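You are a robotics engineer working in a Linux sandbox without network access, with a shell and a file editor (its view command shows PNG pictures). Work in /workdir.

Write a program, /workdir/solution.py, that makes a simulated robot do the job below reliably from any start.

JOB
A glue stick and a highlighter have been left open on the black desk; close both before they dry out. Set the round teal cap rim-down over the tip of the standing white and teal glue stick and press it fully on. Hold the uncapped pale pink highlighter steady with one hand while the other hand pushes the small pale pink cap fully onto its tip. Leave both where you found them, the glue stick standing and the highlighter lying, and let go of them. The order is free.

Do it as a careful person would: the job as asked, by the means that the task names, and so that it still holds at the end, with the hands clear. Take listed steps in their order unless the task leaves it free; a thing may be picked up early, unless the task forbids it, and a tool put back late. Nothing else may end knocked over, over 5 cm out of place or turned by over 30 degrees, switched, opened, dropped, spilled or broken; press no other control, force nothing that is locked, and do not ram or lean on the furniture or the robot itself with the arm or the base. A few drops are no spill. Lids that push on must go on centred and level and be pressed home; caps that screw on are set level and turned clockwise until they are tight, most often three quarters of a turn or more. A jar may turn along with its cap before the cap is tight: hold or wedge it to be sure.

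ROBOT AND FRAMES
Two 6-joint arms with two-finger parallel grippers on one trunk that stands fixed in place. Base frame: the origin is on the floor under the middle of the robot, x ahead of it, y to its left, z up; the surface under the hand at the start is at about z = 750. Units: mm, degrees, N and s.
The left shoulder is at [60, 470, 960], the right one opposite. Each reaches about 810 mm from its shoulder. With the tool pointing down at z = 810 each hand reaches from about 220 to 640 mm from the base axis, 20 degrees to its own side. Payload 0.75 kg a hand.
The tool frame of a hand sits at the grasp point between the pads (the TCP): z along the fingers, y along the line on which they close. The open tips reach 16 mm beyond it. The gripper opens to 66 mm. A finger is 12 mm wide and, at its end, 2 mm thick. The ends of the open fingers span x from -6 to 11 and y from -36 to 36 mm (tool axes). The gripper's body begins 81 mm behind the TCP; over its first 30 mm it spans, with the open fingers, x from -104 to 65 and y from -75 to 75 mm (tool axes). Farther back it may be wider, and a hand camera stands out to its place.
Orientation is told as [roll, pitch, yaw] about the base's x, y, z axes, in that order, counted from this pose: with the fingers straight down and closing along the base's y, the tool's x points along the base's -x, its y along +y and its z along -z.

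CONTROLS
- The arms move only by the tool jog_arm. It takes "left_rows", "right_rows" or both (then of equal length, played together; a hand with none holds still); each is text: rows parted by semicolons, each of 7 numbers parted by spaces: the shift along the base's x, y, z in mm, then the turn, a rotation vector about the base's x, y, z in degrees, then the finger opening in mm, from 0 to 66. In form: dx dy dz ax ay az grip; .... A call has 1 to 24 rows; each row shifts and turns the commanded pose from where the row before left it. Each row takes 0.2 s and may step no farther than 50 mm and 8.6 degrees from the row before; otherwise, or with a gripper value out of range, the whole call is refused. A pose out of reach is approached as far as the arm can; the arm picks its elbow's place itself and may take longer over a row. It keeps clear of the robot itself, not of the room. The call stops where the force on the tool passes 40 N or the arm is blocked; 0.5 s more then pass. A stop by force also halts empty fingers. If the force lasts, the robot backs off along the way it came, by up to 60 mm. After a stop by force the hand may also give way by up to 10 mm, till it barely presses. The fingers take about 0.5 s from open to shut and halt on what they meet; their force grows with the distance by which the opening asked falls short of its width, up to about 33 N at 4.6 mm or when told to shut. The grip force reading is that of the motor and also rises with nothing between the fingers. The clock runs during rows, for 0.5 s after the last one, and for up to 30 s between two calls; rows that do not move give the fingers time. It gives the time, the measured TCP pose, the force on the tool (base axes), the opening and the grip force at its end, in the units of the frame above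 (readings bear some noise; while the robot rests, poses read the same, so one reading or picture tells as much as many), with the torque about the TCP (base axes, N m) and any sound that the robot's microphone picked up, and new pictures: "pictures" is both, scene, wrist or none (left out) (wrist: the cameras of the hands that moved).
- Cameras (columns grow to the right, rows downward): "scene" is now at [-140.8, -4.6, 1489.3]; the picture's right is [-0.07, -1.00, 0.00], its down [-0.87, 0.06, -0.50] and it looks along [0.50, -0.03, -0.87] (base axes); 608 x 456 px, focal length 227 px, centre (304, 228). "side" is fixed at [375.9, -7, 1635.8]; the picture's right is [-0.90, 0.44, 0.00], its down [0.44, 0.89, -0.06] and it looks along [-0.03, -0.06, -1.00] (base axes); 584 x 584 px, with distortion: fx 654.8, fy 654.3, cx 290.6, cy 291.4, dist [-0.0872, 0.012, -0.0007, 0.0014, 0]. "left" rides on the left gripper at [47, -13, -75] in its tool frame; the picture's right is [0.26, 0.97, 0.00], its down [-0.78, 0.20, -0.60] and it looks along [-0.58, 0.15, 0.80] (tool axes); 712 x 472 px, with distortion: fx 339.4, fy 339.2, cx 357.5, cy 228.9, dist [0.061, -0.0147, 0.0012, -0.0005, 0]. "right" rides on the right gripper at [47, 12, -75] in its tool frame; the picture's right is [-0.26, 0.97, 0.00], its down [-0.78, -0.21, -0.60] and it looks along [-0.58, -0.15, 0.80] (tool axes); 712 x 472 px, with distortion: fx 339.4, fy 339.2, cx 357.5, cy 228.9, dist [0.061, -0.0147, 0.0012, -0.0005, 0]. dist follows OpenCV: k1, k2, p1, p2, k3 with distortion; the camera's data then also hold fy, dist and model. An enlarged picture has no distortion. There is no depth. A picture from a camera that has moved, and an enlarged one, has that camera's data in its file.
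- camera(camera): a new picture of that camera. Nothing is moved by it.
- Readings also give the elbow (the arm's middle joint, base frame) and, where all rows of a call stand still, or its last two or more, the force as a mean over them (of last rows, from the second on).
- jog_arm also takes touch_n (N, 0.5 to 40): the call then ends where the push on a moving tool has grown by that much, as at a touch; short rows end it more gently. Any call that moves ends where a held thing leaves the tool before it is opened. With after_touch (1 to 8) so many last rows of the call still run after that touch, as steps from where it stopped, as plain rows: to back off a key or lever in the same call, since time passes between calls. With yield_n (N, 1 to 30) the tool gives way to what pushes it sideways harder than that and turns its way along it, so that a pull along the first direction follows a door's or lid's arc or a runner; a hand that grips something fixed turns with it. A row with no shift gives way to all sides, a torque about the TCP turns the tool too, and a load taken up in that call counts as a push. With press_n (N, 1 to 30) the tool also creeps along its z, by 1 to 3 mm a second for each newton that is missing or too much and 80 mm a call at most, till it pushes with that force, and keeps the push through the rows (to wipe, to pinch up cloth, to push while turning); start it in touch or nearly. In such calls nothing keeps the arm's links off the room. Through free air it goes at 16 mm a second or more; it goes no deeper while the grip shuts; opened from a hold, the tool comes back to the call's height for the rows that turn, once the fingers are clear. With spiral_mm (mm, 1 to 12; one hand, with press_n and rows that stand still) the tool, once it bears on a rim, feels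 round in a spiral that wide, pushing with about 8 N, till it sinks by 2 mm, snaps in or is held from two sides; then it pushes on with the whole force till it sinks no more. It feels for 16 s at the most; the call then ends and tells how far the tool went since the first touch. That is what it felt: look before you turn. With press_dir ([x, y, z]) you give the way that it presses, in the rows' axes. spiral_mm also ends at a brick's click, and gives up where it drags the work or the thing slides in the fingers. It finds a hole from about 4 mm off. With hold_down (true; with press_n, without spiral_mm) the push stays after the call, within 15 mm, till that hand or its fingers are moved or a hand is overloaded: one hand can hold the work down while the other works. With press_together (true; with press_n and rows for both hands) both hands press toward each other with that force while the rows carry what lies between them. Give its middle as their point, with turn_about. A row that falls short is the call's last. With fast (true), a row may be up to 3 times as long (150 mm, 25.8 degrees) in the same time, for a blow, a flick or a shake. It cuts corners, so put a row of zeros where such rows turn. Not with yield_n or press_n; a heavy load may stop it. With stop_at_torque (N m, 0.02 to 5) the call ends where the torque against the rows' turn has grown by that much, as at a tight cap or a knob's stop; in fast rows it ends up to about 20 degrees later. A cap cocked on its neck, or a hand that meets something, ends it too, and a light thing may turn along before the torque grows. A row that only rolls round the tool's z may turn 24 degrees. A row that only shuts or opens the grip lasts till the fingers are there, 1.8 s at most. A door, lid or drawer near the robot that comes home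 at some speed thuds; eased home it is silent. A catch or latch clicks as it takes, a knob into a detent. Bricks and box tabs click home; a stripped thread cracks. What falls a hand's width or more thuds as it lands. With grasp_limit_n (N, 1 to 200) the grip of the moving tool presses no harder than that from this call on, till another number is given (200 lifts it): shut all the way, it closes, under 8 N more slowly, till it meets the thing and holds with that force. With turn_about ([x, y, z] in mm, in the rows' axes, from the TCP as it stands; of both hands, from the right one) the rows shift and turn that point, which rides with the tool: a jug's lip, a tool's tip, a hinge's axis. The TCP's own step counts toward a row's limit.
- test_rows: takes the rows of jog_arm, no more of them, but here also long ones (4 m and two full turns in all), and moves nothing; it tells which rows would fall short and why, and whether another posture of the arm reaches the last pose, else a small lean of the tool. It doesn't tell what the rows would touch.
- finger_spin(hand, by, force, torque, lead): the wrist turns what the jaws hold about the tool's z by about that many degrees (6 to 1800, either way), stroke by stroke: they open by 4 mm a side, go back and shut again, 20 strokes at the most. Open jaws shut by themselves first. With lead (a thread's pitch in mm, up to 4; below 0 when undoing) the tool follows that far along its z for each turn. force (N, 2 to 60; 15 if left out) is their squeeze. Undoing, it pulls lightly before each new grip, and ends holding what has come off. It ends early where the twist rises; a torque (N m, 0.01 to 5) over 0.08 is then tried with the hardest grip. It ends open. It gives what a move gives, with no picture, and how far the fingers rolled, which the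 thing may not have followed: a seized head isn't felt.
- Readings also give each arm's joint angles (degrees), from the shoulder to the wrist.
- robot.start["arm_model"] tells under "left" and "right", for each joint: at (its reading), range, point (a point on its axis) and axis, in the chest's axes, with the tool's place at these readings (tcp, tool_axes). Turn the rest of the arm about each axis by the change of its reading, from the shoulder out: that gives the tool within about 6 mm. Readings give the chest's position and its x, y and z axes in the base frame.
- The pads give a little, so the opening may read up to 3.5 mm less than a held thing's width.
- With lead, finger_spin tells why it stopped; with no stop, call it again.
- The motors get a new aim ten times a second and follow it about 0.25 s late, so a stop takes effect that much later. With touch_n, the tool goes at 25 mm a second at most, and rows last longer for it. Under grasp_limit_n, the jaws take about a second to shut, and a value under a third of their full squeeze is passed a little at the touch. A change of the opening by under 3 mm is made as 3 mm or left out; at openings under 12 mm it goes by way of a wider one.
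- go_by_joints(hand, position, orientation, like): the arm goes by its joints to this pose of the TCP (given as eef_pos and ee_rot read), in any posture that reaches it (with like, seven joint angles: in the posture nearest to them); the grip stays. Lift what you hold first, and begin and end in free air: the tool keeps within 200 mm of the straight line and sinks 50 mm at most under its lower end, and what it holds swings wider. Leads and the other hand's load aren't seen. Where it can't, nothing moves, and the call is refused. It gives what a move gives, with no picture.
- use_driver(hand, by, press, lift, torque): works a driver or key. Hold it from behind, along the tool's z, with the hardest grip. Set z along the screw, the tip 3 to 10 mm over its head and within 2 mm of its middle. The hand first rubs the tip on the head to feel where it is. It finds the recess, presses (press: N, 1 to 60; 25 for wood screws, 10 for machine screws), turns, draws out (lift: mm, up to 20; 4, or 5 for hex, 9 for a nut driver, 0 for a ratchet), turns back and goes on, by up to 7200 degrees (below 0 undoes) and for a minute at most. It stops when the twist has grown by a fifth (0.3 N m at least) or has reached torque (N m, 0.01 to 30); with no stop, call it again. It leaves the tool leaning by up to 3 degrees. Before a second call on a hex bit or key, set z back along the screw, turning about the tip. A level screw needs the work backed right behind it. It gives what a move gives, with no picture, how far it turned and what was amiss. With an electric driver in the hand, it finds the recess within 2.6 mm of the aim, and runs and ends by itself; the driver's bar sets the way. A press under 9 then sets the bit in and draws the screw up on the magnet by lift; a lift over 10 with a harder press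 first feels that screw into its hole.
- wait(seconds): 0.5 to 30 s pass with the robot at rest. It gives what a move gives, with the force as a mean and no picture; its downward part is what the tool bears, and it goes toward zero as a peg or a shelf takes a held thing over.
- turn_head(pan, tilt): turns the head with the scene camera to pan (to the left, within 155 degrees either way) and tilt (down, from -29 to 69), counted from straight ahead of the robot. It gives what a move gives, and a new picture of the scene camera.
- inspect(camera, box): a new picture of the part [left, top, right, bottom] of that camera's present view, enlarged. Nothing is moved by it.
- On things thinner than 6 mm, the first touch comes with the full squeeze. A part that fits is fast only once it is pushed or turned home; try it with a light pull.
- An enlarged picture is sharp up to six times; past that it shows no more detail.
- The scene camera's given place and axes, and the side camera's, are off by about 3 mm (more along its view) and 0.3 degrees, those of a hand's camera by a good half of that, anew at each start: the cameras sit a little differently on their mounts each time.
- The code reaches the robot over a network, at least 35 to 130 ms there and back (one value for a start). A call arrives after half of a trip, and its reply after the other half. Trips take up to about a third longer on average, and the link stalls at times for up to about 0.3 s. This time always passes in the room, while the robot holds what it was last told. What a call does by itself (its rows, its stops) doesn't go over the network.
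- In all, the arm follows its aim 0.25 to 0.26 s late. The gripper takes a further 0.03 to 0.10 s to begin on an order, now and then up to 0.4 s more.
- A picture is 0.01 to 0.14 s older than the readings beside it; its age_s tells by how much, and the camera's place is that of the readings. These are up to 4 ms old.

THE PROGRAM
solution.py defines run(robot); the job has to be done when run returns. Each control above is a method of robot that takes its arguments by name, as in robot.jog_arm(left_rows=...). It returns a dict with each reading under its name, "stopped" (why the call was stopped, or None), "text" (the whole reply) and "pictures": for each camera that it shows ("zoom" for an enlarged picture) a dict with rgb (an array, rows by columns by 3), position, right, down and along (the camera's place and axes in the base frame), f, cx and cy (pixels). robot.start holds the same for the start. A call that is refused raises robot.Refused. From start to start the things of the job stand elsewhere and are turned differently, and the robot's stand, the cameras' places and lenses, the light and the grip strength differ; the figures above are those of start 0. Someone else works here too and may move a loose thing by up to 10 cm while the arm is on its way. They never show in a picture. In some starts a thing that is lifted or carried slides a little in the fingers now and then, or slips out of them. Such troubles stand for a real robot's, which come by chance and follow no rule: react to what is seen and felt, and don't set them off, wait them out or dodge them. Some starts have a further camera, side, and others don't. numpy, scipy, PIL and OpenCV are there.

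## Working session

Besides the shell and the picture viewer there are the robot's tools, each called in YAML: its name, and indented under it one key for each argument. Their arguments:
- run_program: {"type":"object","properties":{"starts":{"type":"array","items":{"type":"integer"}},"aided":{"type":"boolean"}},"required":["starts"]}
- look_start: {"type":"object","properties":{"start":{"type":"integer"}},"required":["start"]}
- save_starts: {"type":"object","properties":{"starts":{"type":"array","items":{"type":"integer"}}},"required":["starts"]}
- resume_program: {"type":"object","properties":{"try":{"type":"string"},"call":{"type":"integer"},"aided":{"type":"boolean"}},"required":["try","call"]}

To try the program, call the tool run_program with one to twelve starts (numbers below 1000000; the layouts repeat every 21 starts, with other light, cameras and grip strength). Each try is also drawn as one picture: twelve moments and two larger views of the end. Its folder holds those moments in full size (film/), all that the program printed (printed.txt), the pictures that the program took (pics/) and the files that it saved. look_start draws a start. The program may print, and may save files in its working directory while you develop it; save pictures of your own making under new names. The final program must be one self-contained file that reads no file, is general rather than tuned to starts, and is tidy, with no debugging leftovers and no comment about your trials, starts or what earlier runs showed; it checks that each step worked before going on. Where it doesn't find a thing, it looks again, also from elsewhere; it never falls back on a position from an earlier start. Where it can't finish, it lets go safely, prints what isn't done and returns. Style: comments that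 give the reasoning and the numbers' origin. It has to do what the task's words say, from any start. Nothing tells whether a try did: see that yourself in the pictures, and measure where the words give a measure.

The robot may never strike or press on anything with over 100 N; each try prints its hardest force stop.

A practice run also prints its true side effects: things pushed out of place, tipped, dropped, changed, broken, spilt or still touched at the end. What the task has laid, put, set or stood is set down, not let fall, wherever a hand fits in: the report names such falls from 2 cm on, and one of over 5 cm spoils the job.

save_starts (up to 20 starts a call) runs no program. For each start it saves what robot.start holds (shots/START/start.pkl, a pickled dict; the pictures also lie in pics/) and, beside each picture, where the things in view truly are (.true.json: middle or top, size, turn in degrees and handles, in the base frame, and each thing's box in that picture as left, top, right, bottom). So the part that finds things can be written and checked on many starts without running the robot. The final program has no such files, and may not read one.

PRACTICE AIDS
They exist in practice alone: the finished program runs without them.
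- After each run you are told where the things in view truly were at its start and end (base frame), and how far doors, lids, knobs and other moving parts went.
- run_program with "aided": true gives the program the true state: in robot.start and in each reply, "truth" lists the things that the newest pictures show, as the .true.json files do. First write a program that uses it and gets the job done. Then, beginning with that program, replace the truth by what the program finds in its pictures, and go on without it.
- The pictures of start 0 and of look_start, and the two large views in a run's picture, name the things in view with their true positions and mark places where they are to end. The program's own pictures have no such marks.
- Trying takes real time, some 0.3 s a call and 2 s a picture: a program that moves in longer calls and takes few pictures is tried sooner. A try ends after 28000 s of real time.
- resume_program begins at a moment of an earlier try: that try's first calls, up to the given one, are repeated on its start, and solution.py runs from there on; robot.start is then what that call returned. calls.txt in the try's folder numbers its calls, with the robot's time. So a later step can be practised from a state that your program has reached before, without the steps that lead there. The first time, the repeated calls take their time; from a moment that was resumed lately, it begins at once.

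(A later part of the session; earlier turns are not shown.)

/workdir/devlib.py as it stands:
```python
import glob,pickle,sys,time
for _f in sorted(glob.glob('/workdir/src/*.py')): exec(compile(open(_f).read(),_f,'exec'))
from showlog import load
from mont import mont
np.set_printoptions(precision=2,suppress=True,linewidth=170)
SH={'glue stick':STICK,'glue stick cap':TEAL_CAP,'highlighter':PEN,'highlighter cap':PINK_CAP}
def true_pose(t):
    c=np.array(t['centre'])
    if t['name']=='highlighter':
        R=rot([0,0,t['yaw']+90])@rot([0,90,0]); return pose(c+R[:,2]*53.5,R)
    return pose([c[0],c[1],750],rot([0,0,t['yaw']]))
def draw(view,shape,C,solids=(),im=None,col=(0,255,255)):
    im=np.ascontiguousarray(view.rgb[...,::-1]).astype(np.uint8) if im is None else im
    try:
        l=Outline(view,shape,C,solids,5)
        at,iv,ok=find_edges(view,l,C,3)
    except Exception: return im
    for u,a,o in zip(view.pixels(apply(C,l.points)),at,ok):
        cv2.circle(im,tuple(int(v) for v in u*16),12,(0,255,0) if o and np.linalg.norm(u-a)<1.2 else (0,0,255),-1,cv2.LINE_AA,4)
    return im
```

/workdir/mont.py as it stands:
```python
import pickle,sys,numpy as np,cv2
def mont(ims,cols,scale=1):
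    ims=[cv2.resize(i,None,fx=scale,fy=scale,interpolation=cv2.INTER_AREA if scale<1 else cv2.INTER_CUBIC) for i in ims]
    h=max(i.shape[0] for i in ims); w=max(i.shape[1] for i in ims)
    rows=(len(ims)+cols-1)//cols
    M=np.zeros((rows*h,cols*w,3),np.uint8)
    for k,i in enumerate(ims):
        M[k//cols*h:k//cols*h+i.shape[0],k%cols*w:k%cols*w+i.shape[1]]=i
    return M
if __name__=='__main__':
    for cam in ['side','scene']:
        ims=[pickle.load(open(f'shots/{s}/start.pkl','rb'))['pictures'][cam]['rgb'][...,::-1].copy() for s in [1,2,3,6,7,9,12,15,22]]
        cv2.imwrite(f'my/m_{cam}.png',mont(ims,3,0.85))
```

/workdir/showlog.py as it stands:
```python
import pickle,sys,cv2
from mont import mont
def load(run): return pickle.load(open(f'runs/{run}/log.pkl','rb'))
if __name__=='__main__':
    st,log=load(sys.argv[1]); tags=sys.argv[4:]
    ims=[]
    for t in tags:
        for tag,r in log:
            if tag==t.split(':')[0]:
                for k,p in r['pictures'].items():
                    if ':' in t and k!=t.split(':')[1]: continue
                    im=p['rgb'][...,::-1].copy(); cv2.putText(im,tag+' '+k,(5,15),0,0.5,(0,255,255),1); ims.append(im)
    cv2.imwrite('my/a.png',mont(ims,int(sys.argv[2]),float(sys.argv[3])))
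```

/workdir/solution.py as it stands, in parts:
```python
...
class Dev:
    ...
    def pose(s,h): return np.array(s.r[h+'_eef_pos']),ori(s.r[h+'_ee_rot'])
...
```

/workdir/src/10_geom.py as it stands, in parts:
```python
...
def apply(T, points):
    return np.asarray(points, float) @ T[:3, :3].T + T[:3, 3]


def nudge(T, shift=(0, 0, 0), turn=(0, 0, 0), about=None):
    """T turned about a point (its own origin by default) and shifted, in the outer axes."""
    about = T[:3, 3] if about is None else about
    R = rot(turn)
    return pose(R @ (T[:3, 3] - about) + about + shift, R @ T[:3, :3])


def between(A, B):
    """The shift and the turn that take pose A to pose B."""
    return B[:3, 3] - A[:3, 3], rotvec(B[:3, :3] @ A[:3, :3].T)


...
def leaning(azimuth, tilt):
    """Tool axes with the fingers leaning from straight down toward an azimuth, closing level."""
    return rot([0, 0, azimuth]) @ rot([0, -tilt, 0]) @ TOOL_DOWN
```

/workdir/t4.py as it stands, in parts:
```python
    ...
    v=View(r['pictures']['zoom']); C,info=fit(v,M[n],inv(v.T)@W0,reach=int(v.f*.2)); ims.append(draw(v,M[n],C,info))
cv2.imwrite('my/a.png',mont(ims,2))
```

```bash
cd /workdir && cat > src/30_arm.py <<'EOF'


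# ---------------------------------------------------------------- one arm

JOINTS = [0, 1, 3, 4, 5, 6]      # the readings list a seventh joint that these arms lack
PLAY = np.array([0.2, 0.55, 0.22, 0.1, 0.2, 0.08])


class Arm:
    """An arm's kinematics and its moves. All poses here are as the motors read them."""

    def __init__(self, robot, hand):
        self.robot, self.hand = robot, hand
        model, chest = robot.start["arm_model"][hand], np.array(robot.start["chest position"])
        self.rest, self.range, self.points, self.axes = (
            np.array(model[key], float)[JOINTS] for key in ("at", "range", "point", "axis"))
        self.points += chest
        self.axes /= np.linalg.norm(self.axes, axis=1)[:, None]
        self.rest_pose = pose(model["tcp"] + chest, Rotation.from_matrix(np.transpose(model["tool_axes"])).as_matrix())
        self.read(robot.start)
        self.aim, self.opening = self.T, 66.0

    def forward(self, q):
        """The tool's pose, and its shift and turn for each degree of each joint."""
        T, axes, points = np.eye(4), [], []
        for R, axis, point in zip(rot(self.axes * (q - self.rest)[:, None]), self.axes, self.points):
            axes.append(T[:3, :3] @ axis)
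            points.append(apply(T, point))
            T = T @ pose(point - R @ point, R)
        T = T @ self.rest_pose
        return T, np.c_[np.radians(np.cross(axes, T[:3, 3] - points)), axes].T

    def solve(self, T, q):
        """The joint angles near q that come closest to a pose, and by how much they miss it."""
        weight = np.repeat([1.0, 3.0], 3)
        for _ in range(40):
            at, J = self.forward(q)
            miss, J = np.r_[between(at, T)] * weight, J * weight[:, None]
            step = np.linalg.solve(J.T @ J + 0.01 * np.eye(6), J.T @ miss)
            if abs(step).max() < 1e-3:
                break
            q = np.clip(q + step * min(1, 15 / abs(step).max()), *self.range.T)
        return q, np.linalg.norm(miss)

    def read(self, reply):
        get = lambda name: np.array(reply[f"{self.hand}_{name}"], float)
        self.T = pose(get("eef_pos"), Rotation.from_euler("xyz", get("ee_rot"), degrees=True).as_matrix() @ TOOL_DOWN)
        self.q = self.solve(self.T, get("joint angles")[JOINTS])[0]
        self.force, self.torque, self.gap = get("contact_force"), get("ft_torque"), float(get("finger_gap"))
        self.reply = reply

    def jog(self, aims, **options):
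        """Plays these aims, one row each; returns why the call was stopped, if it was."""
        for k in range(0, len(aims), 24):
            rows = []
            for aim in aims[k:k + 24]:
                rows.append(" ".join(f"{v:.3f}" for v in np.r_[between(self.aim, aim) + (self.opening,)]))
                self.aim = aim
            self.read(self.robot.jog_arm(**{f"{self.hand}_rows": ";".join(rows)}, **options))
            if self.reply["stopped"]:
                return self.reply["stopped"]


def line(A, B, mm=35.0, degrees=7.0):
    """Poses after A along the straight way to B, at most so far apart."""
    shift, turn = between(A, B)
    n = int(max(1, np.ceil(np.linalg.norm(shift) / mm), np.ceil(np.linalg.norm(turn) / degrees)))
    return [nudge(A, shift * k / n, turn * k / n) for k in range(1, n + 1)]
EOF
cat > build.sh <<'EOF'
#!/bin/bash
# usage: build.sh [extra files]  -> solution.py
cd /workdir; cat src/*.py "$@" > solution.py; python3 -m py_compile solution.py && wc -l solution.py
EOF
chmod +x build.sh
cat > dev_log.py <<'EOF'


import pickle, time
np.set_printoptions(precision=2,suppress=True,linewidth=200)
class Logged:
    def __init__(s,robot):
        s._r=robot; s.start=robot.start; s.Refused=robot.Refused; s.log=[]; s.tag=''; s.truth={t['name']:t for t in robot.start.get('truth',[])}
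    def __getattr__(s,name):
        f=getattr(s._r,name)
        def call(**kw):
            r=f(**kw); r['call']=(name,kw); s.log.append((s.tag,r))
            for t in r.get('truth',[]) or []: s.truth[t['name']]=t
            return r
        return call
    def save(s): pickle.dump((s.start,s.log),open('log.pkl','wb'))
EOF
cat > exp.py <<'EOF'
def run(robot):
    R=Logged(robot); L=Arm(R,'left'); A=Arm(R,'right'); rng=np.random.default_rng(0)
    def note(tag,a):
        qa=a.solve(a.aim,a.q)[0]; J=a.forward(a.q)[1]
        tau=J[:3].T@a.force*180/np.pi/1000+J[3:].T@a.torque
        a.reply['note']=dict(tag=tag,qa=qa,q=a.q.copy(),tau=tau,aim=a.aim,T=a.T)
        print(tag,a.T[:3,3],'lag',qa-a.q,'tau',tau,'F',a.force,a.reply['stopped'] or '')
    try:
        L.jog(line(L.aim,pose([300,300,1000],leaning(0,0))))
        A.opening=0
        A.jog(line(A.aim,pose([400,-10,850],leaning(45,35)))); note('go',A)
        for i in range(24):
            qa=A.solve(A.aim,A.q)[0]+rng.normal(size=6)*[.5,1,.5,.4,.5,.3]
            A.jog(line(A.aim,A.forward(qa)[0])); note('rand',A)
        A.jog(line(A.aim,pose([400,-10,800],leaning(45,35)))); note('go',A)
        for i in range(22):
            A.jog(line(A.aim,nudge(A.aim,[0,0,-4 if i<14 else -3]))); note('down',A)
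            if A.force[2]>32 or A.reply['stopped']: break
        print(A.reply['text'])
        for i in range(14):
            A.jog(line(A.aim,nudge(A.aim,[0,0,6]))); note('up',A)
        A.jog(line(A.aim,nudge(A.aim,[0,0,-90]),8),touch_n=6); note('touch',A); print(A.reply['text'])
        A.aim=A.T
        A.jog([A.aim]); note('hold',A)
        A.jog([A.aim]*5,press_n=15,press_dir=[0,0,-1]); note('press',A); print(A.reply['text'])
        A.aim=A.T
        A.jog([A.aim]); note('hold',A)
        A.jog(line(A.aim,nudge(A.aim,[0,0,40]))); note('up',A)
    finally: R.save()
EOF
./build.sh dev_log.py exp.py
```

```text
441 solution.py
```

run_program:
  starts: [0]
  aided: true

```text
start 0: the program ran to its end; ended at 51 s after 58 calls; force stops 1, the hardest at 40 N; side effects: none; picture: runs/008_start0/film.png
truly, at the start (base frame, mm): glue stick middle [494.0, -74.0, 791.0], turned 92.0 degrees; highlighter middle [364.0, -116.0, 756.0], turned -45.0 degrees; glue stick cap middle [523.0, 42.0, 767.0], turned -135.0 degrees; highlighter cap middle [417.0, -106.0, 768.0], turned -135.0 degrees; review notepad middle [478.0, -340.0, 752.0], turned -134.0 degrees; bead bracelet middle [556.0, -236.0, 755.0], turned -135.0 degrees; chilli sticker sheet middle [402.0, -430.0, 750.0], its own corners [[381.0, -324.0, 750.0], [295.0, -413.0, 751.0], [424.0, -537.0, 750.0], [510.0, -448.0, 750.0]], 100% lying open; flower ruler middle [548.0, -302.0, 751.0], turned -134.0 degrees
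truly, at the end (base frame, mm): glue stick middle [494.0, -74.0, 791.0], turned 92.0 degrees; highlighter middle [364.0, -116.0, 756.0], turned -45.0 degrees; highlighter cap middle [417.0, -106.0, 768.0], turned -135.0 degrees; glue stick cap middle [523.0, 42.0, 767.0], turned -135.0 degrees; bead bracelet middle [556.0, -236.0, 755.0], turned -135.0 degrees; reading sticker middle [610.0, -194.0, 750.0], turned -135.0 degrees; blossom note pack middle [662.0, -140.0, 751.0], turned -135.0 degrees; flower ruler middle [548.0, -302.0, 751.0], turned -134.0 degrees; torn sticker middle [719.0, -51.0, 750.0], turned -123.0 degrees; review notepad middle [478.0, -340.0, 752.0], turned -134.0 degrees; library card sticker middle [648.0, -239.0, 750.0], turned -135.0 degrees; bouquet sticker middle [608.0, -277.0, 750.0], turned -135.0 degrees; coffee sticker middle [705.0, -181.0, 751.0], turned -135.0 degrees; potion sticker middle [702.0, -256.0, 750.0], turned -135.0 degrees; love sticker middle [739.0, -219.0, 750.0], turned -135.0 degrees; dark rose sticker middle [576.0, -384.0, 750.0], turned -135.0 degrees
orce on the tool changed by as much as was asked; the commanded pose now lies on the row's line, as far along as the tool got
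clock: 46.8
left_eef_pos: [296.5, 299.1, 1004.3]
left_ee_rot: [-0.1, 0.2, 0.2]
left_contact_force: [-1.2, 0.6, 0.6]
left_ft_torque: [0.0, -0.11, 0.01]
left_finger_gap: 66.0
left_gripper_force: 0.0
left_joint angles: [35.6, -11.5, 0.0, 113.4, 0.3, 78.3, 35.8]
left_elbow: [58.9, 470.9, 1266.0]
right_eef_pos: [399.5, -10.4, 839.1]
right_ee_rot: [0.4, -35.8, 45.1]
right_contact_force: [0.4, 0.8, -1.0]
right_ft_torque: [0.31, -0.22, 0.14]
right_finger_gap: 0.0
right_gripper_force: 0.2
right_joint angles: [55.5, 33.2, 0.0, 93.0, -17.6, 19.3, 25.1]
right_elbow: [181.0, -292.9, 1178.1]
right joints allow a turn about the tool's z of: [150.0, -200.0]
chest position: [-0.0, 0.1, 960.2]
chest axes: [[1.0, 0.0, 0.0], [0.0, 1.0, 0.0], [0.0, 0.0, 1.0]]
head pan, tilt: [-3.9, 60.2]
stops so far: 1, the hardest at 40 N
stopped in row 3 (right hand): the force on the tool changed by as much as was asked; the commanded pose now lies on the row's line, as far along as the tool got
hold [399.4 -10.5 839. ] lag [ 0.   -0.01  0.04 -0.16 -0.12  0.16] tau [-0.34  0.32 -0.09 -0.12 -0.27 -0.07] F [ 1.   0.  -1.3] 
press [400.9  -8.8 818.2] lag [ 0.   -2.58 -0.55  4.62  3.77 -5.03] tau [ 0.35 -3.68 -3.31 -0.02 -0.95  0.09] F [2.  4.3 6. ] 
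clock: 49.1
left_eef_pos: [296.5, 299.1, 1004.3]
left_ee_rot: [-0.1, 0.2, 0.2]
left_contact_force: [-0.9, 1.1, 0.0]
left_mean force: [-1.06, 0.41, -0.39]
left_ft_torque: [0.05, -0.1, 0.0]
left_finger_gap: 66.0
left_gripper_force: 0.0
left_joint angles: [35.6, -11.5, 0.0, 113.4, 0.3, 78.3, 35.8]
left_elbow: [58.9, 470.9, 1266.0]
right_eef_pos: [400.9, -8.8, 818.2]
right_ee_rot: [0.7, -36.7, 44.7]
right_contact_force: [2.0, 4.3, 6.0]
right_mean force: [1.53, 2.85, 4.78]
right_ft_torque: [-0.37, 0.21, -0.19]
right_finger_gap: 0.0
right_gripper_force: 0.0
right_joint angles: [55.5, 35.7, 0.0, 93.6, -22.0, 15.5, 29.9]
right_elbow: [186.9, -286.2, 1169.2]
right joints allow a turn about the tool's z of: [140.0, -200.0]
chest position: [-0.0, 0.1, 960.2]
chest axes: [[1.0, 0.0, 0.0], [0.0, 1.0, 0.0], [0.0, 0.0, 1.0]]
head pan, tilt: [-3.9, 60.2]
stops so far: 1, the hardest at 40 N
hold [400.8  -9.  817.8] lag [ 0.04 -0.03  0.   -0.42 -0.03  0.51] tau [ 0.14 -3.37 -2.9  -0.04 -0.75  0.08] F [1.8 3.4 5.7] 
up [396.4 -14.5 828.9] lag [ 0.01 -2.7  -0.56 -0.03  0.55  0.18] tau [-0.3   5.52  4.06  0.09  1.14 -0.04] F [-1.2 -2.8 -9.7]
```

```bash
cd /workdir && grep -E "^(go|rand|down|up|touch|hold|press|stopped)" runs/008_start0/printed.txt | cut -c1-260
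```

```text
go [392.9 -14.9 848.8] lag [-0.1   0.95 -1.58 -1.75 -0.13  1.06] tau [-0.15  0.6   4.47  0.25  2.53  0.1 ] F [ -8.8 -12.    2.5] 
rand [393.4 -14.2 848.4] lag [-0.02  0.69 -1.21 -1.65 -0.11  1.37] tau [-0.22 -0.52  2.9   0.17  1.92  0.08] F [-6.7 -9.4  4. ] 
rand [390.4  -9.9 843.6] lag [ 0.09  0.94 -1.56 -1.05  0.59  0.75] tau [-0.37 -1.67  1.09 -0.06  1.15 -0.04] F [-3.9 -6.3  5.3] 
rand [400.  -13.3 846.6] lag [ 0.01  0.73 -1.73 -2.04  0.47  1.99] tau [-0.47  0.34  4.02  0.17  2.29  0.08] F [ -7.9 -11.6   2.7] 
rand [399.6 -13.  840.5] lag [ 0.19  1.01 -1.63 -1.5   0.33  1.61] tau [-0.24 -0.77  2.55 -0.05  1.76 -0.09] F [-6.2 -8.9  4.4] 
rand [398.5 -10.5 840.8] lag [ 0.39  1.04 -2.04 -1.32  0.68  1.2 ] tau [-0.94 -0.72  3.5   0.1   2.27  0.08] F [ -7.4 -12.4   5. ] 
rand [400. -11. 841.] lag [ 0.18  0.81 -2.03 -2.26  0.88  2.57] tau [ 0.14  0.1   3.69  0.04  2.17 -0.08] F [ -8.1 -10.4   3.3] 
rand [402.3 -10.8 841.8] lag [ 0.06  0.63 -1.56 -1.63  0.67  1.95] tau [ 0.6  -0.19  2.75  0.08  1.5  -0.08] F [-7.2 -8.   2.8] 
rand [399.3 -10.3 838.6] lag [ 0.39  1.15 -1.46 -1.38  1.13  1.62] tau [-1.1  -2.55 -0.86 -0.05 -0.08  0.1 ] F [-0.2 -3.4  4.9] 
rand [389.7  -7.7 824. ] lag [ 0.28  1.   -1.26 -1.41  0.96  1.29] tau [-1.08 -2.42 -0.51 -0.08  0.06  0.06] F [-0.7 -4.2  4.9] 
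rand [392.4 -10.9 818.1] lag [ 0.18  0.78 -1.05 -2.09  0.62  2.37] tau [ 0.11 -2.03  0.05 -0.    0.48 -0.01] F [-2.8 -3.4  5.2] 
rand [393.6 -14.  816. ] lag [ 0.31 -0.44 -0.41 -2.92  0.73  3.07] tau [ 0.6  -0.9  -3.35 -0.06 -1.9  -0.02] F [ 5.1  8.6 -1.6] 
rand [389.1 -16.  812.4] lag [ 0.7   0.95 -0.86 -2.61  0.79  2.76] tau [-0.29 -3.2  -2.94 -0.07 -0.89  0.07] F [2.7 3.2 5.1] 
rand [382.2 -17.6 806.9] lag [ 0.61  0.25 -0.79 -2.33  0.46  2.55] tau [-0.4  -1.99 -3.07 -0.06 -1.03  0.11] F [4.7 5.9 2.2] 
rand [379.9 -20.1 793.4] lag [ 0.57  0.86 -0.88 -2.06  0.8   2.13] tau [ 0.19 -2.79 -1.39 -0.1  -0.18 -0.05] F [-0.6 -0.2  5.7] 
rand [380.5 -23.4 785.8] lag [ 0.25  0.71 -0.59 -2.19  0.49  2.86] tau [ 0.6  -3.01 -1.77 -0.12 -0.48 -0.09] F [-0.7  0.8  5.6] 
rand [378.8 -28.  771.9] lag [ 0.23  0.87 -0.96 -2.34  0.85  2.58] tau [ 0.06 -3.87 -3.07 -0.02 -0.84  0.08] F [1.9 3.2 6.5] 
rand [379.6 -28.9 771.3] lag [ 0.31  0.22 -1.65 -1.83  1.04  1.94] tau [-0.99  0.69  3.41  0.08  1.49  0.05] F [ -5.2 -10.4   2. ] 
rand [380.9 -28.9 772. ] lag [ 0.22 -0.85 -1.13 -1.32  0.65  1.15] tau [-0.22  0.24 -3.22 -0.07 -1.38  0.09] F [ 7.6 10.3 -4.1] 
rand [388.2 -34.2 772.1] lag [ 0.13 -0.42 -1.52 -1.81  0.88  2.01] tau [ 0.47  0.6  -0.84 -0.08 -0.26 -0.08] F [ 2.2  4.5 -2. ] 
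rand [386.6 -36.4 770. ] lag [ 0.45 -1.22 -1.03 -1.7   0.93  1.88] tau [ 0.39  1.65 -2.5  -0.1  -1.73 -0.04] F [ 6.7  9.8 -7.8] 
rand [385.6 -36.7 769.6] lag [ 0.76 -0.34 -1.14 -2.1   0.86  2.11] tau [-1.82  0.89 -0.38 -0.16 -0.38  0.07] F [ 4.3  0.1 -3.3] 
rand [387.  -35.5 770.9] lag [ 0.06 -0.03 -1.44 -1.74  0.86  1.82] tau [ 0.18 -1.08 -2.78 -0.01 -1.02  0.07] F [ 4.6  7.1 -0.2] 
rand [385.8 -36.2 769.7] lag [ 0.25  1.21 -1.39 -2.29  1.16  2.74] tau [ 0.04 -3.14 -1.3  -0.03 -0.25  0.02] F [-1.1 -1.3  6.4] 
rand [386.1 -36.4 769.5] lag [-0.94  2.42 -1.26 -1.62  1.43  1.39] tau [ 3.26 -8.72 -2.73  0.41 -0.54  0.13] F [-9.7 -2.7 19. ] 
go [390.4 -24.3 777.1] lag [ 0.16 -0.99 -2.39 -0.85  0.52  0.69] tau [-0.32  4.65  2.87 -0.    1.15 -0.08] F [ 0.3 -0.4 -7.7] 
down [390.9 -22.2 778.7] lag [ 0.17 -0.44 -2.38 -1.7   0.69  1.66] tau [-0.69  3.39  3.22  0.15  1.54  0.08] F [-1.6 -3.7 -4. ] 
down [392.9 -19.7 781.2] lag [ 0.15  0.06 -2.06 -1.42  0.54  1.3 ] tau [-0.69  1.46  3.34  0.1   1.8   0.03] F [-4.3 -7.4  0.9] 
down [394.  -17.9 782.9] lag [ 0.17  0.59 -2.   -1.67  0.59  1.7 ] tau [-0.84 -0.37  2.95  0.11  1.78  0.06] F [-5.6 -9.6  4.9] 
down [395.  -16.3 783.7] lag [ 0.12  1.02 -1.89 -1.31  0.51  1.19] tau [-1.14 -1.17  2.56  0.1   1.73  0.09] F [ -5.4 -10.1   6.4] 
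down [395.1 -16.4 780.4] lag [ 0.16  1.11 -1.91 -1.74  0.5   1.74] tau [-0.79 -1.46  2.86  0.13  1.81  0.08] F [ -6.9 -11.2   7.5] 
down [395.4 -16.2 776.7] lag [ 0.15  1.1  -1.82 -1.68  0.4   1.61] tau [-0.85 -1.4   3.01  0.1   1.89  0.05] F [ -7.1 -11.6   7.6] 
down [395.5 -16.3 771.8] lag [ 0.17  0.97 -1.82 -1.5   0.52  1.43] tau [-0.91 -1.66  2.58  0.08  1.71  0.06] F [ -6.4 -10.8   7.8] 
down [396.  -15.6 769.9] lag [ 0.16  1.15 -1.69 -1.87  0.33  1.83] tau [-1.06 -3.1   2.67  0.09  1.95  0.06] F [ -8.1 -13.5  11.7] 
down [396.5 -14.8 769.7] lag [ 0.14  1.56 -1.72 -1.91  0.25  2.05] tau [-0.09 -4.6   3.48  0.05  2.37 -0.07] F [-13.  -17.4  16.6] 
down [397.3 -13.6 769.8] lag [ 0.16  1.98 -1.73 -2.15  0.28  2.34] tau [-0.38 -6.35  1.3   0.12  1.62  0.09] F [-10.1 -14.   18.3] 
down [398.  -12.5 769.9] lag [ 0.13  2.4  -1.76 -1.83  0.26  2.05] tau [-0.11 -8.63  1.16  0.12  1.71  0.09] F [-13.1 -17.2  23.8] 
down [397.9 -11.1 770.1] lag [ 0.1   2.88 -1.83 -2.91  0.29  3.05] tau [ 0.64 -0.45 -0.27 -0.06 -0.06 -0.08] F [-0.7  0.9  1. ] stopped in row 1 (right hand): the force on the tool passed its limit at 40 N (the readings are from after the stop); the commanded 
stopped in row 1 (right hand): the force on the tool passed its limit at 40 N (the readings are from after the stop); the commanded pose is now the measured one
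up [397.9 -11.8 770.1] lag [ 0.1   2.09 -1.58 -1.73  0.4   2.16] tau [ 0.13  2.21  0.72 -0.03 -0.2  -0.06] F [ 0.9  1.  -5.1] 
up [397.  -13.9 769.9] lag [ 0.14  1.47 -1.52 -1.97  0.25  2.45] tau [ 0.71  3.49 -0.83 -0.03 -1.05 -0.05] F [  5.1   8.5 -10.2] 
up [396.5 -14.4 772.7] lag [ 0.1   1.09 -1.4  -1.71  0.15  2.12] tau [ 0.83  3.72 -0.53 -0.04 -0.95 -0.09] F [  4.7   8.2 -10.3] 
up [396.8 -14.4 778.6] lag [ 0.15  1.06 -1.34 -1.95  0.15  2.32] tau [ 0.62  3.6  -1.18 -0.07 -1.21 -0.08] F [  6.3   9.8 -10.7] 
up [396.8 -14.  785. ] lag [ 0.14  1.09 -1.33 -1.91  0.22  2.35] tau [ 0.94  3.63 -1.34 -0.05 -1.35 -0.07] F [  6.2  10.7 -10.9] 
up [397.1 -13.9 792.1] lag [ 0.13  1.2  -1.31 -1.62  0.14  1.99] tau [ 0.46  3.19 -1.85 -0.1  -1.47 -0.06] F [  7.5  11.1 -10.2] 
up [397.  -14.3 796.8] lag [ 0.13  1.07 -1.32 -1.37  0.15  1.65] tau [ 0.53  3.04 -1.95 -0.1  -1.56 -0.08] F [ 7.5 11.2 -9.9] 
up [396.9 -14.2 802.2] lag [ 0.07  0.99 -1.28 -0.83  0.12  1.07] tau [ 0.31  3.7  -1.19 -0.06 -1.28 -0.05] F [  7.    9.9 -10.6] 
up [396.4 -14.8 807.3] lag [ 0.1   0.96 -1.35 -1.25  0.06  1.57] tau [ 0.57  3.77 -0.07 -0.02 -0.77 -0.09] F [ 4.3  7.  -9.5] 
up [395.8 -15.2 812.7] lag [ 0.1   0.96 -1.38 -1.65 -0.07  2.02] tau [ 0.66  4.26  1.16  0.05 -0.28 -0.06] F [ 2.   4.3 -9.5] 
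up [395.5 -16.1 817. ] lag [ 0.11  0.83 -1.39 -1.59 -0.26  1.96] tau [-0.38  5.31  3.72  0.07  1.01 -0.06] F [-0.6 -2.4 -9.4] 
up [396.1 -15.3 823.5] lag [ 0.11  0.75 -1.09 -1.71 -0.47  2.09] tau [ 0.    5.53  3.6   0.12  0.84 -0.03] F [ -0.7  -1.2 -10.2] 
up [396.3 -14.8 829.5] lag [ 0.12  0.68 -0.94 -1.85 -0.52  2.31] tau [ 0.31  5.07  3.5   0.11  0.84 -0.07] F [-1.4 -1.4 -9.2] 
up [396.4 -14.4 835.2] lag [ 0.11  0.59 -0.83 -1.75 -0.55  2.2 ] tau [-0.2   5.05  3.43  0.07  0.86 -0.05] F [-0.5 -1.6 -9.2] 
touch [399.5 -10.4 839.1] lag [  0.11  12.    -1.18 -18.5   -8.82  19.24] tau [ 0.23  0.08 -0.32 -0.07 -0.44 -0.08] F [ 0.4  0.8 -1. ] stopped in row 3 (right hand): the force on the tool changed by as much as was asked; the commanded pose now lies on the row'
stopped in row 3 (right hand): the force on the tool changed by as much as was asked; the commanded pose now lies on the row's line, as far along as the tool got
hold [399.4 -10.5 839. ] lag [ 0.   -0.01  0.04 -0.16 -0.12  0.16] tau [-0.34  0.32 -0.09 -0.12 -0.27 -0.07] F [ 1.   0.  -1.3] 
press [400.9  -8.8 818.2] lag [ 0.   -2.58 -0.55  4.62  3.77 -5.03] tau [ 0.35 -3.68 -3.31 -0.02 -0.95  0.09] F [2.  4.3 6. ] 
hold [400.8  -9.  817.8] lag [ 0.04 -0.03  0.   -0.42 -0.03  0.51] tau [ 0.14 -3.37 -2.9  -0.04 -0.75  0.08] F [1.8 3.4 5.7] 
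up [396.4 -14.5 828.9] lag [ 0.01 -2.7  -0.56 -0.03  0.55  0.18] tau [-0.3   5.52  4.06  0.09  1.14 -0.04] F [-1.2 -2.8 -9.7] 
```

```bash
cd /workdir && cat > t7.py <<'EOF'
from devlib import *
st,log=load('008_start0')
class Rb: start=st
A=Arm(Rb,'right')
N=[r for t,r in log if 'note' in r][:37]
rows=[]
for r in N:
    n=r['note']; qr=np.array(r['right_joint angles'])[JOINTS]
    F=np.array(r['right_contact_force']); M=np.array(r['right_ft_torque'])
    J=A.forward(qr)[1]
    tv=J[:3].T@F*180/np.pi/1000; tm=J[3:].T@M
    Tm=A.forward(qr)[0]
    print(n['tag'],'q',qr,'qa',n['qa'],'fkerr',np.r_[between(Tm,n['T'])],'tv',tv[:3],'M',M)
EOF
python3 t7.py | cut -c1-250
```

```text
go q [ 55.7  31.3  93.3 -14.2  22.4  22.5] qa [ 55.65  32.3   91.82 -16.26  22.19  23.83] fkerr [-0.35 -0.22 -0.83 -0.09 -0.05  0.01] tv [0.01 0.23 4.1 ] M [-0.29  0.2  -0.16]
rand q [ 55.7  31.5  93.3 -14.5  22.1  22.4] qa [ 55.71  32.16  92.14 -16.21  21.93  23.94] fkerr [-0.26  0.12  0.11  0.07  0.01 -0.06] tv [-0.08 -0.97  2.46] M [-0.36  0.26 -0.14]
rand q [ 56.2  32.2  93.2 -15.4  21.1  22.9] qa [ 56.37  33.11  91.79 -16.72  21.61  23.95] fkerr [-0.74 -0.16 -0.47 -0.04 -0.02  0.  ] tv [-0.29 -2.14  0.62] M [-0.45  0.17 -0.08]
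rand q [ 55.2  32.2  92.8 -15.1  21.   22. ] qa [ 55.2   32.89  91.17 -17.01  21.34  23.85] fkerr [-0.23 -0.08 -0.07  0.06  0.01  0.06] tv [-0.34  0.06  3.74] M [-0.23  0.16 -0.13]
rand q [ 55.2  32.9  92.8 -14.9  20.6  22.2] qa [ 55.41  33.93  91.1  -16.47  21.01  23.96] fkerr [ 0.04  0.16  0.09 -0.    0.02 -0.08] tv [-0.19 -1.2   2.11] M [-0.45  0.12 -0.05]
rand q [ 55.5  33.   92.7 -15.5  20.1  22.8] qa [ 55.86  34.03  90.73 -16.84  20.78  24.03] fkerr [ 0.03 -0.53 -0.32 -0.05  0.03 -0.04] tv [-0.79 -1.14  3.09] M [-0.34  0.23 -0.14]
rand q [ 55.2  33.   92.7 -14.3  20.   21.5] qa [ 55.36  33.82  90.65 -16.62  20.89  24.13] fkerr [ 0.29 -0.15 -0.01 -0.   -0.01 -0.05] tv [ 0.19 -0.31  3.27] M [-0.42  0.12 -0.04]
rand q [ 55.   33.   92.6 -14.4  19.6  22.6] qa [ 55.03  33.69  91.04 -16.02  20.26  24.59] fkerr [ 0.17 -0.3  -0.62 -0.02  0.06 -0.07] tv [ 0.57 -0.34  2.59] M [-0.16  0.03  0.03]
rand q [ 55.3  33.3  92.6 -14.9  19.9  23.7] qa [ 55.7   34.47  91.18 -16.15  20.99  25.18] fkerr [-0.3   0.02 -0.38 -0.    0.04  0.05] tv [-1.06 -2.45 -0.76] M [ 0.14  0.02 -0.04]
rand q [ 56.3  34.8  92.6 -15.1  20.1  23.9] qa [ 56.6   35.79  91.36 -16.63  20.98  25.37] fkerr [ 0.    0.23  0.24  0.09 -0.04 -0.04] tv [-1.06 -2.25 -0.35] M [ 0.17 -0.04 -0.02]
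rand q [ 55.8  35.4  92.6 -14.3  19.8  22.9] qa [ 55.96  36.18  91.57 -16.35  20.39  25.17] fkerr [ 0.07 -0.11 -0.06 -0.01 -0.02  0.05] tv [ 0.16 -2.32 -0.25] M [-0.27  0.13 -0.05]
rand q [ 55.4  35.4  92.9 -13.7  19.8  22.1] qa [ 55.74  35.01  92.44 -16.55  20.56  25.1 ] fkerr [-0.25  0.34 -0.23 -0.01  0.02  0.05] tv [ 0.55 -0.53 -2.98] M [ 0.31 -0.2   0.06]
rand q [ 55.8  35.4  93.5 -14.7  19.8  22.4] qa [ 56.53  36.33  92.76 -17.43  20.58  25.3 ] fkerr [-0.52 -0.41 -0.49 -0.08  0.03 -0.01] tv [-0.17 -3.47 -3.22] M [-0.23  0.15 -0.12]
rand q [ 56.4  35.5  94.4 -15.6  19.8  23.1] qa [ 57.03  35.71  93.67 -17.96  20.25  25.58] fkerr [-0.32 -0.09  0.04 -0.05 -0.03  0.1 ] tv [-0.22 -2.37 -3.46] M [-0.33  0.2  -0.18]
rand q [ 56.5  36.9  94.6 -15.9  19.3  22.8] qa [ 57.06  37.72  93.76 -18.21  20.06  25.26] fkerr [ 0.28 -0.16  0.32  0.05 -0.06 -0.11] tv [ 0.21 -3.06 -1.66] M [-0.27  0.08 -0.02]
rand q [ 56.2  37.6  94.6 -15.5  19.3  22.9] qa [ 56.42  38.35  94.05 -17.7   19.69  25.76] fkerr [ 0.11 -0.22 -0.46  0.02  0.   -0.01] tv [ 0.57 -3.12 -1.89] M [-0.16 -0.03  0.03]
rand q [ 56.1  39.   94.8 -15.8  19.   23.7] qa [ 56.28  39.92  93.84 -17.99  19.81  26.07] fkerr [ 0.24 -0.26 -0.43 -0.01  0.03  0.03] tv [ 0.18 -4.24 -3.44] M [-0.3   0.22 -0.12]
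rand q [ 56.1  39.1  94.8 -16.7  19.1  24.4] qa [ 56.36  39.33  93.17 -18.55  20.06  26.37] fkerr [ 0.39 -0.2  -0.13  0.04 -0.01 -0.05] tv [-1.03  1.09  3.81] M [ 0.39 -0.14  0.04]
rand q [ 56.1  39.1  94.7 -17.9  19.1  25.6] qa [ 56.27  38.26  93.6  -19.06  19.7   26.55] fkerr [ 0.08 -0.26 -0.27 -0.    0.03  0.04] tv [-0.05 -0.17 -3.63] M [-0.37  0.19 -0.17]
rand q [ 55.   39.1  94.8 -17.4  18.8  24.8] qa [ 55.15  38.65  93.31 -19.02  19.67  26.62] fkerr [-0.41  0.11  0.05  0.02  0.05  0.06] tv [ 0.52  0.16 -1.28] M [-0.46  0.11 -0.05]
rand q [ 55.   39.1  95.1 -17.   19.2  25. ] qa [ 55.5   37.89  94.02 -18.73  20.09  26.97] fkerr [-0.08  0.59  0.25  0.09 -0.03 -0.  ] tv [ 0.3   1.97 -2.19] M [ 0.27 -0.17  0.09]
rand q [ 55.1  39.1  95.1 -17.2  19.3  24.6] qa [ 55.89  38.73  94.06 -19.3   20.02  26.74] fkerr [-0.43  0.11 -0.05  0.07 -0.    0.04] tv [-1.83  1.3   0.03] M [ 0.38 -0.17  0.01]
rand q [ 55.2  39.   95.1 -18.1  18.8  25.1] qa [ 55.18  38.99  93.78 -19.72  19.5   26.82] fkerr [ 0.16 -0.67 -0.65  0.05  0.07 -0.05] tv [ 0.32 -1.49 -3.19] M [-0.35  0.22 -0.14]
rand q [ 55.1  39.1  95.1 -17.1  19.1  24.5] qa [ 55.36  40.31  93.77 -19.3   20.2   27.16] fkerr [-0.32 -0.04 -0.22  0.02  0.04  0.02] tv [ 0.05 -3.15 -1.31] M [ 0.01  0.03 -0.01]
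rand q [ 55.1  39.1  95.2 -17.5  19.   25.8] qa [ 54.18  41.54  93.94 -19.13  20.39  27.28] fkerr [-0.13  0.18 -0.13  0.05  0.02 -0.04] tv [ 3.32 -8.82 -2.83] M [ 0.02  0.21 -0.06]
go q [ 55.5  39.   95.1 -21.7  15.5  29.8] qa [ 55.65  38.06  92.72 -22.71  15.89  30.64] fkerr [ 0.12  0.02 -0.42  0.04 -0.03  0.01] tv [-0.27  4.3   2.52] M [-0.39  0.06 -0.05]
down q [ 55.5  39.   95.  -21.8  14.9  29.8] qa [ 55.65  38.56  92.73 -23.41  15.43  31.37] fkerr [-0.18 -0.22 -0.37  0.06  0.03  0.04] tv [-0.51  2.94  2.78] M [-0.4   0.2  -0.18]
down q [ 55.5  39.   94.7 -22.6  14.5  30.7] qa [ 55.65  39.06  92.72 -24.14  14.98  32.13] fkerr [-0.15 -0.34 -0.41 -0.02  0.01 -0.02] tv [-0.53  1.02  2.9 ] M [-0.42  0.15 -0.16]
down q [ 55.5  39.   94.6 -23.1  14.1  31.1] qa [ 55.65  39.57  92.71 -24.91  14.53  32.93] fkerr [-0.01 -0.16 -0.06  0.07 -0.03  0.01] tv [-0.67 -0.79  2.53] M [-0.37  0.19 -0.16]
down q [ 55.5  39.   94.5 -23.9  13.7  32. ] qa [ 55.65  40.08  92.68 -25.73  14.09  33.77] fkerr [-0.16 -0.11 -0.7   0.01 -0.04 -0.05] tv [-0.94 -1.61  2.12] M [-0.39  0.18 -0.21]
down q [ 55.5  39.5  94.5 -24.8  13.3  32.9] qa [ 55.65  40.6   92.64 -26.58  13.66  34.65] fkerr [-0.01  0.06  0.03  0.07 -0.04  0.05] tv [-0.62 -1.86  2.46] M [-0.36  0.19 -0.17]
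down q [ 55.5  40.   94.4 -25.6  12.8  33.7] qa [ 55.65  41.12  92.6  -27.48  13.24  35.57] fkerr [ 0.07 -0.33 -0.33 -0.05  0.02 -0.1 ] tv [-0.67 -1.8   2.61] M [-0.39  0.13 -0.18]
down q [ 55.5  40.7  94.3 -26.7  12.3  34.9] qa [ 55.65  41.65  92.54 -28.43  12.83  36.55] fkerr [ 0.19 -0.42  0.01 -0.04 -0.03 -0.04] tv [-0.72 -2.04  2.2 ] M [-0.38  0.12 -0.19]
down q [ 55.5  41.   94.2 -27.6  12.1  35.8] qa [ 55.65  42.18  92.47 -29.43  12.42  37.57] fkerr [ 0.22  0.09 -0.04  0.02 -0.01  0.  ] tv [-0.85 -3.62  2.16] M [-0.48  0.21 -0.2 ]
down q [ 55.5  41.1  94.1 -28.3  11.8  36.3] qa [ 55.65  42.71  92.39 -30.49  12.02  38.65] fkerr [ 0.02 -0.19 -0.46 -0.02 -0.01 -0.04] tv [ 0.06 -5.27  2.81] M [-0.67  0.19 -0.15]
down q [ 55.5  41.3  94.  -29.4  11.4  37.4] qa [ 55.65  43.25  92.31 -31.6   11.64  39.79] fkerr [ 0.07 -0.06  0.14  0.03 -0.02  0.  ] tv [-0.11 -7.09  0.56] M [-0.67  0.33 -0.27]
down q [ 55.5  41.4  94.  -30.8  11.   38.8] qa [ 55.64  43.8   92.21 -32.77  11.26  40.98] fkerr [ 0.07  0.26  0.26  0.03 -0.05  0.01] tv [ 0.18 -9.41  0.39] M [-0.72  0.34 -0.29]
```

```bash
cd /workdir && cat > exp.py <<'EOF'
def run(robot):
    R=Logged(robot); L=Arm(R,'left'); A=Arm(R,'right'); rng=np.random.default_rng(0)
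    def note(tag,a):
        qa=a.solve(a.aim,a.q)[0]; J=a.forward(a.q)[1]
        tau=J[:3].T@a.force*180/np.pi/1000
        a.reply['note']=dict(tag=tag,qa=qa,q=a.q.copy(),tau=tau,aim=a.aim,T=a.T,F=a.force,M=a.torque,t=a.reply['clock'])
    try:
        L.jog(line(L.aim,pose([300,300,1000],leaning(0,0))))
        A.jog([A.aim]); note('still',A)
        A.jog(line(A.aim,pose([480,-10,900],leaning(47,30)))); note('go',A)
        for i in range(5):
            A.jog([A.aim]); note('still',A)
        for i in range(3):
            A.read(R.wait(seconds=3)); note('wait',A)
        qa=A.solve(A.aim,A.q)[0]
        for j,step in ((0,.15),(1,.4),(2,.25),(4,.2)):
            for sg in [1]*7+[-1]*14+[1]*7:
                qa[j]+=sg*step
                A.jog(line(A.aim,A.forward(qa)[0])); note('j%d'%j,A)
    finally: R.save()
EOF
./build.sh dev_log.py exp.py
```

```text
432 solution.py
```

run_program:
  starts: [0]

```text
start 0: the program ran to its end; ended at 106 s after 123 calls; force stops 0; side effects: none; picture: runs/009_start0/film.png
truly, at the start (base frame, mm): glue stick middle [494.0, -74.0, 791.0], turned 92.0 degrees; highlighter middle [364.0, -116.0, 756.0], turned -45.0 degrees; glue stick cap middle [523.0, 42.0, 767.0], turned -135.0 degrees; highlighter cap middle [417.0, -106.0, 768.0], turned -135.0 degrees; review notepad middle [478.0, -340.0, 752.0], turned -134.0 degrees; bead bracelet middle [556.0, -236.0, 755.0], turned -135.0 degrees; chilli sticker sheet middle [402.0, -430.0, 750.0], its own corners [[381.0, -324.0, 750.0], [295.0, -413.0, 751.0], [424.0, -537.0, 750.0], [510.0, -448.0, 750.0]], 100% lying open; flower ruler middle [548.0, -302.0, 751.0], turned -134.0 degrees
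truly, at the end (base frame, mm): glue stick middle [494.0, -74.0, 791.0], turned 92.0 degrees; highlighter middle [364.0, -116.0, 756.0], turned -45.0 degrees; glue stick cap middle [523.0, 42.0, 767.0], turned -135.0 degrees; highlighter cap middle [417.0, -106.0, 768.0], turned -135.0 degrees; blossom note pack middle [662.0, -140.0, 751.0], turned -135.0 degrees; reading sticker middle [610.0, -194.0, 750.0], turned -135.0 degrees; bead bracelet middle [556.0, -236.0, 755.0], turned -135.0 degrees; torn sticker middle [719.0, -51.0, 750.0], turned -123.0 degrees; library card sticker middle [648.0, -239.0, 750.0], turned -135.0 degrees; coffee sticker middle [705.0, -181.0, 751.0], turned -135.0 degrees; bouquet sticker middle [608.0, -277.0, 750.0], turned -135.0 degrees; flower ruler middle [548.0, -302.0, 751.0], turned -134.0 degrees; review notepad middle [478.0, -340.0, 752.0], turned -134.0 degrees; potion sticker middle [702.0, -256.0, 750.0], turned -135.0 degrees; box lid middle [834.0, 7.0, 847.0], turned -135.0 degrees; love sticker middle [739.0, -219.0, 750.0], turned -135.0 degrees
```

```bash
cd /workdir && cat > t8.py <<'EOF'
from devlib import *
import matplotlib; matplotlib.use('Agg'); import matplotlib.pyplot as plt
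st,log=load(sys.argv[1])
N=[r['note'] for t,r in log if 'note' in r]
for n in N[:10]: print(n['tag'],n['T'][:3,3],n['qa']-n['q'],n['tau'][:3],n['F'],n['M'])
N=N[1:]
qa=np.array([n['qa'] for n in N]); q=np.array([n['q'] for n in N]); tau=np.array([n['tau'] for n in N])
fig,ax=plt.subplots(6,2,figsize=(14,11))
for j in range(6):
    ax[j,0].plot(qa[:,j],'.-'); ax[j,0].plot(q[:,j],'.-'); ax[j,0].grid()
    ax[j,1].plot(tau[:,j],'.-'); ax[j,1].plot(-4*(qa-q)[:,j],'.-'); ax[j,1].grid()
plt.tight_layout(); plt.savefig('my/a.png',dpi=80)
EOF
python3 t8.py 009_start0
```

```text
Traceback (most recent call last):
  File "/workdir/t8.py", line 2, in <module>
    import matplotlib; matplotlib.use('Agg'); import matplotlib.pyplot as plt
    ^^^^^^^^^^^^^^^^^
ModuleNotFoundError: No module named 'matplotlib'
```

View /workdir/my/a.png

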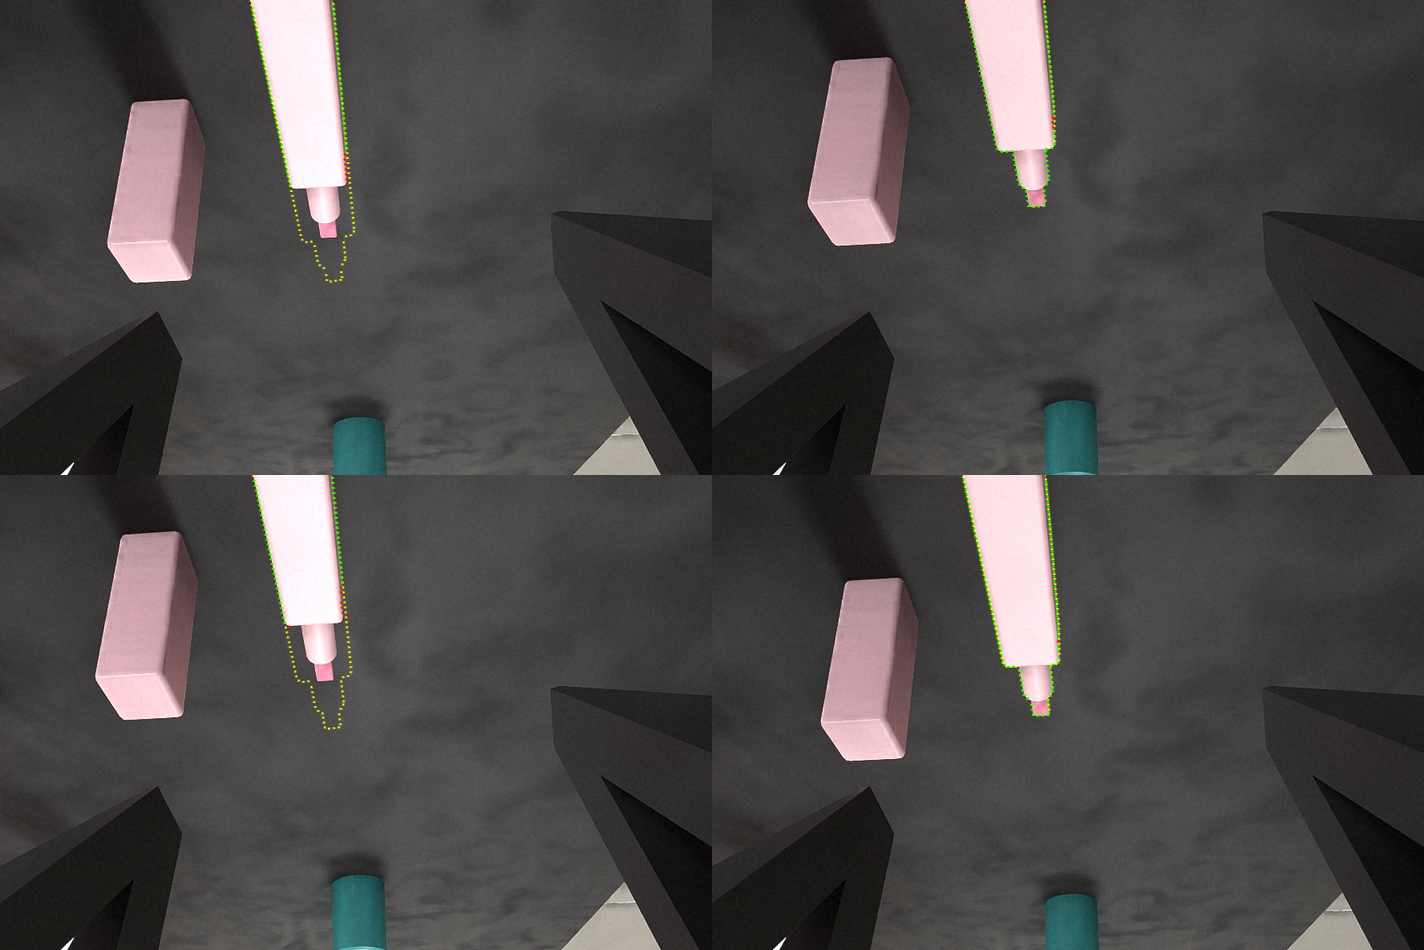

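```bash
cd /workdir && cat >> devlib.py <<'EOF'
def plot(series,w=620,h=150,title=''):
    im=np.full((h,w,3),255,np.uint8); lo=min(np.nanmin(s) for s in series); hi=max(np.nanmax(s) for s in series)+1e-9
    cols=[(200,80,0),(0,100,255),(0,160,0),(160,0,160)]
    for s,c in zip(series,cols):
        pts=np.c_[45+np.arange(len(s))*(w-50)/max(1,len(s)-1),h-8-(np.array(s)-lo)/(hi-lo)*(h-16)]
        cv2.polylines(im,[(pts*16).astype(np.int32)],False,c,1,cv2.LINE_AA,4)
        for p in pts: cv2.circle(im,tuple(int(v*16) for v in p),24,c,-1,cv2.LINE_AA,4)
    cv2.putText(im,'%.2f'%hi,(0,12),0,.4,(0,0,0)); cv2.putText(im,'%.2f'%lo,(0,h-4),0,.4,(0,0,0)); cv2.putText(im,title,(0,h//2),0,.4,(0,0,0))
    return im
EOF
cat > t8.py <<'EOF'
from devlib import *
st,log=load(sys.argv[1])
N=[r['note'] for t,r in log if 'note' in r]
for n in N[:10]: print(n['tag'],n['T'][:3,3],n['qa']-n['q'],n['tau'][:3],n['F'],n['M'])
N=N[1:]
qa=np.array([n['qa'] for n in N]); q=np.array([n['q'] for n in N]); tau=np.array([n['tau'] for n in N])
ims=[]
for j in range(6): ims+=[plot([qa[:,j],q[:,j]],title='q%d'%j),plot([tau[:,j],-4*(qa-q)[:,j]],title='tau')]
cv2.imwrite('my/a.png',mont(ims,2))
EOF
python3 t8.py 009_start0
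```

```text
still [ 307.1 -176.8 1106.3] [ 0.04  0.02 -0.03 -0.14  0.02  0.01] [ 0.19 -0.33 -0.68] [0.7 1.6 1.5] [-0.1  -0.07 -0.03]
go [475.3 -13.9 900.6] [ 0.2   0.8  -0.99 -1.22 -0.81  1.13] [1.17 1.33 5.77] [-16.4 -15.2   0. ] [-0.38  0.24  0.01]
still [476.3 -12.8 900. ] [ 0.23  0.5  -0.59 -1.39 -0.8   1.28] [0.88 0.92 5.31] [-15.5 -14.9   0.6] [-0.37  0.25  0.  ]
still [476.5 -12.6 900.1] [ 0.24  0.5  -0.61 -1.39 -0.68  1.28] [0.33 1.36 5.41] [-14.3 -14.9  -0.2] [-0.38  0.24 -0.01]
still [476.7 -12.5 900.3] [ 0.24  0.46 -0.51 -1.39 -0.75  1.29] [0.15 0.57 4.52] [-12.9 -13.8   0.9] [-0.34  0.23  0.03]
still [476.8 -12.4 900.4] [ 0.25  0.44 -0.45 -1.39 -0.79  1.29] [0.48 0.16 4.1 ] [-12.8 -12.9   1.5] [-0.31  0.19 -0.01]
still [477.  -12.4 900.3] [ 0.26  0.46 -0.53 -1.41 -0.62  1.32] [0.18 0.21 3.86] [-11.6 -12.3   1.3] [-0.32  0.21  0.02]
wait [477.7 -12.  900.6] [ 0.27  0.37 -0.34 -1.34 -0.62  1.19] [ 0.4  -0.43  2.48] [-8.9 -8.8  1.9] [-0.26  0.18 -0.01]
wait [478.1 -11.8 900.6] [ 0.29  0.28 -0.18 -1.35 -0.69  1.21] [-0.11 -0.65  1.79] [-6.6 -7.5  2. ] [-0.21  0.08  0.01]
wait [478.1 -11.7 900.1] [ 0.28  0.23 -0.19 -1.35 -0.63  1.21] [ 0.01 -1.06  1.13] [-5.5 -6.   2.5] [-0.16  0.11 -0.02]
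```

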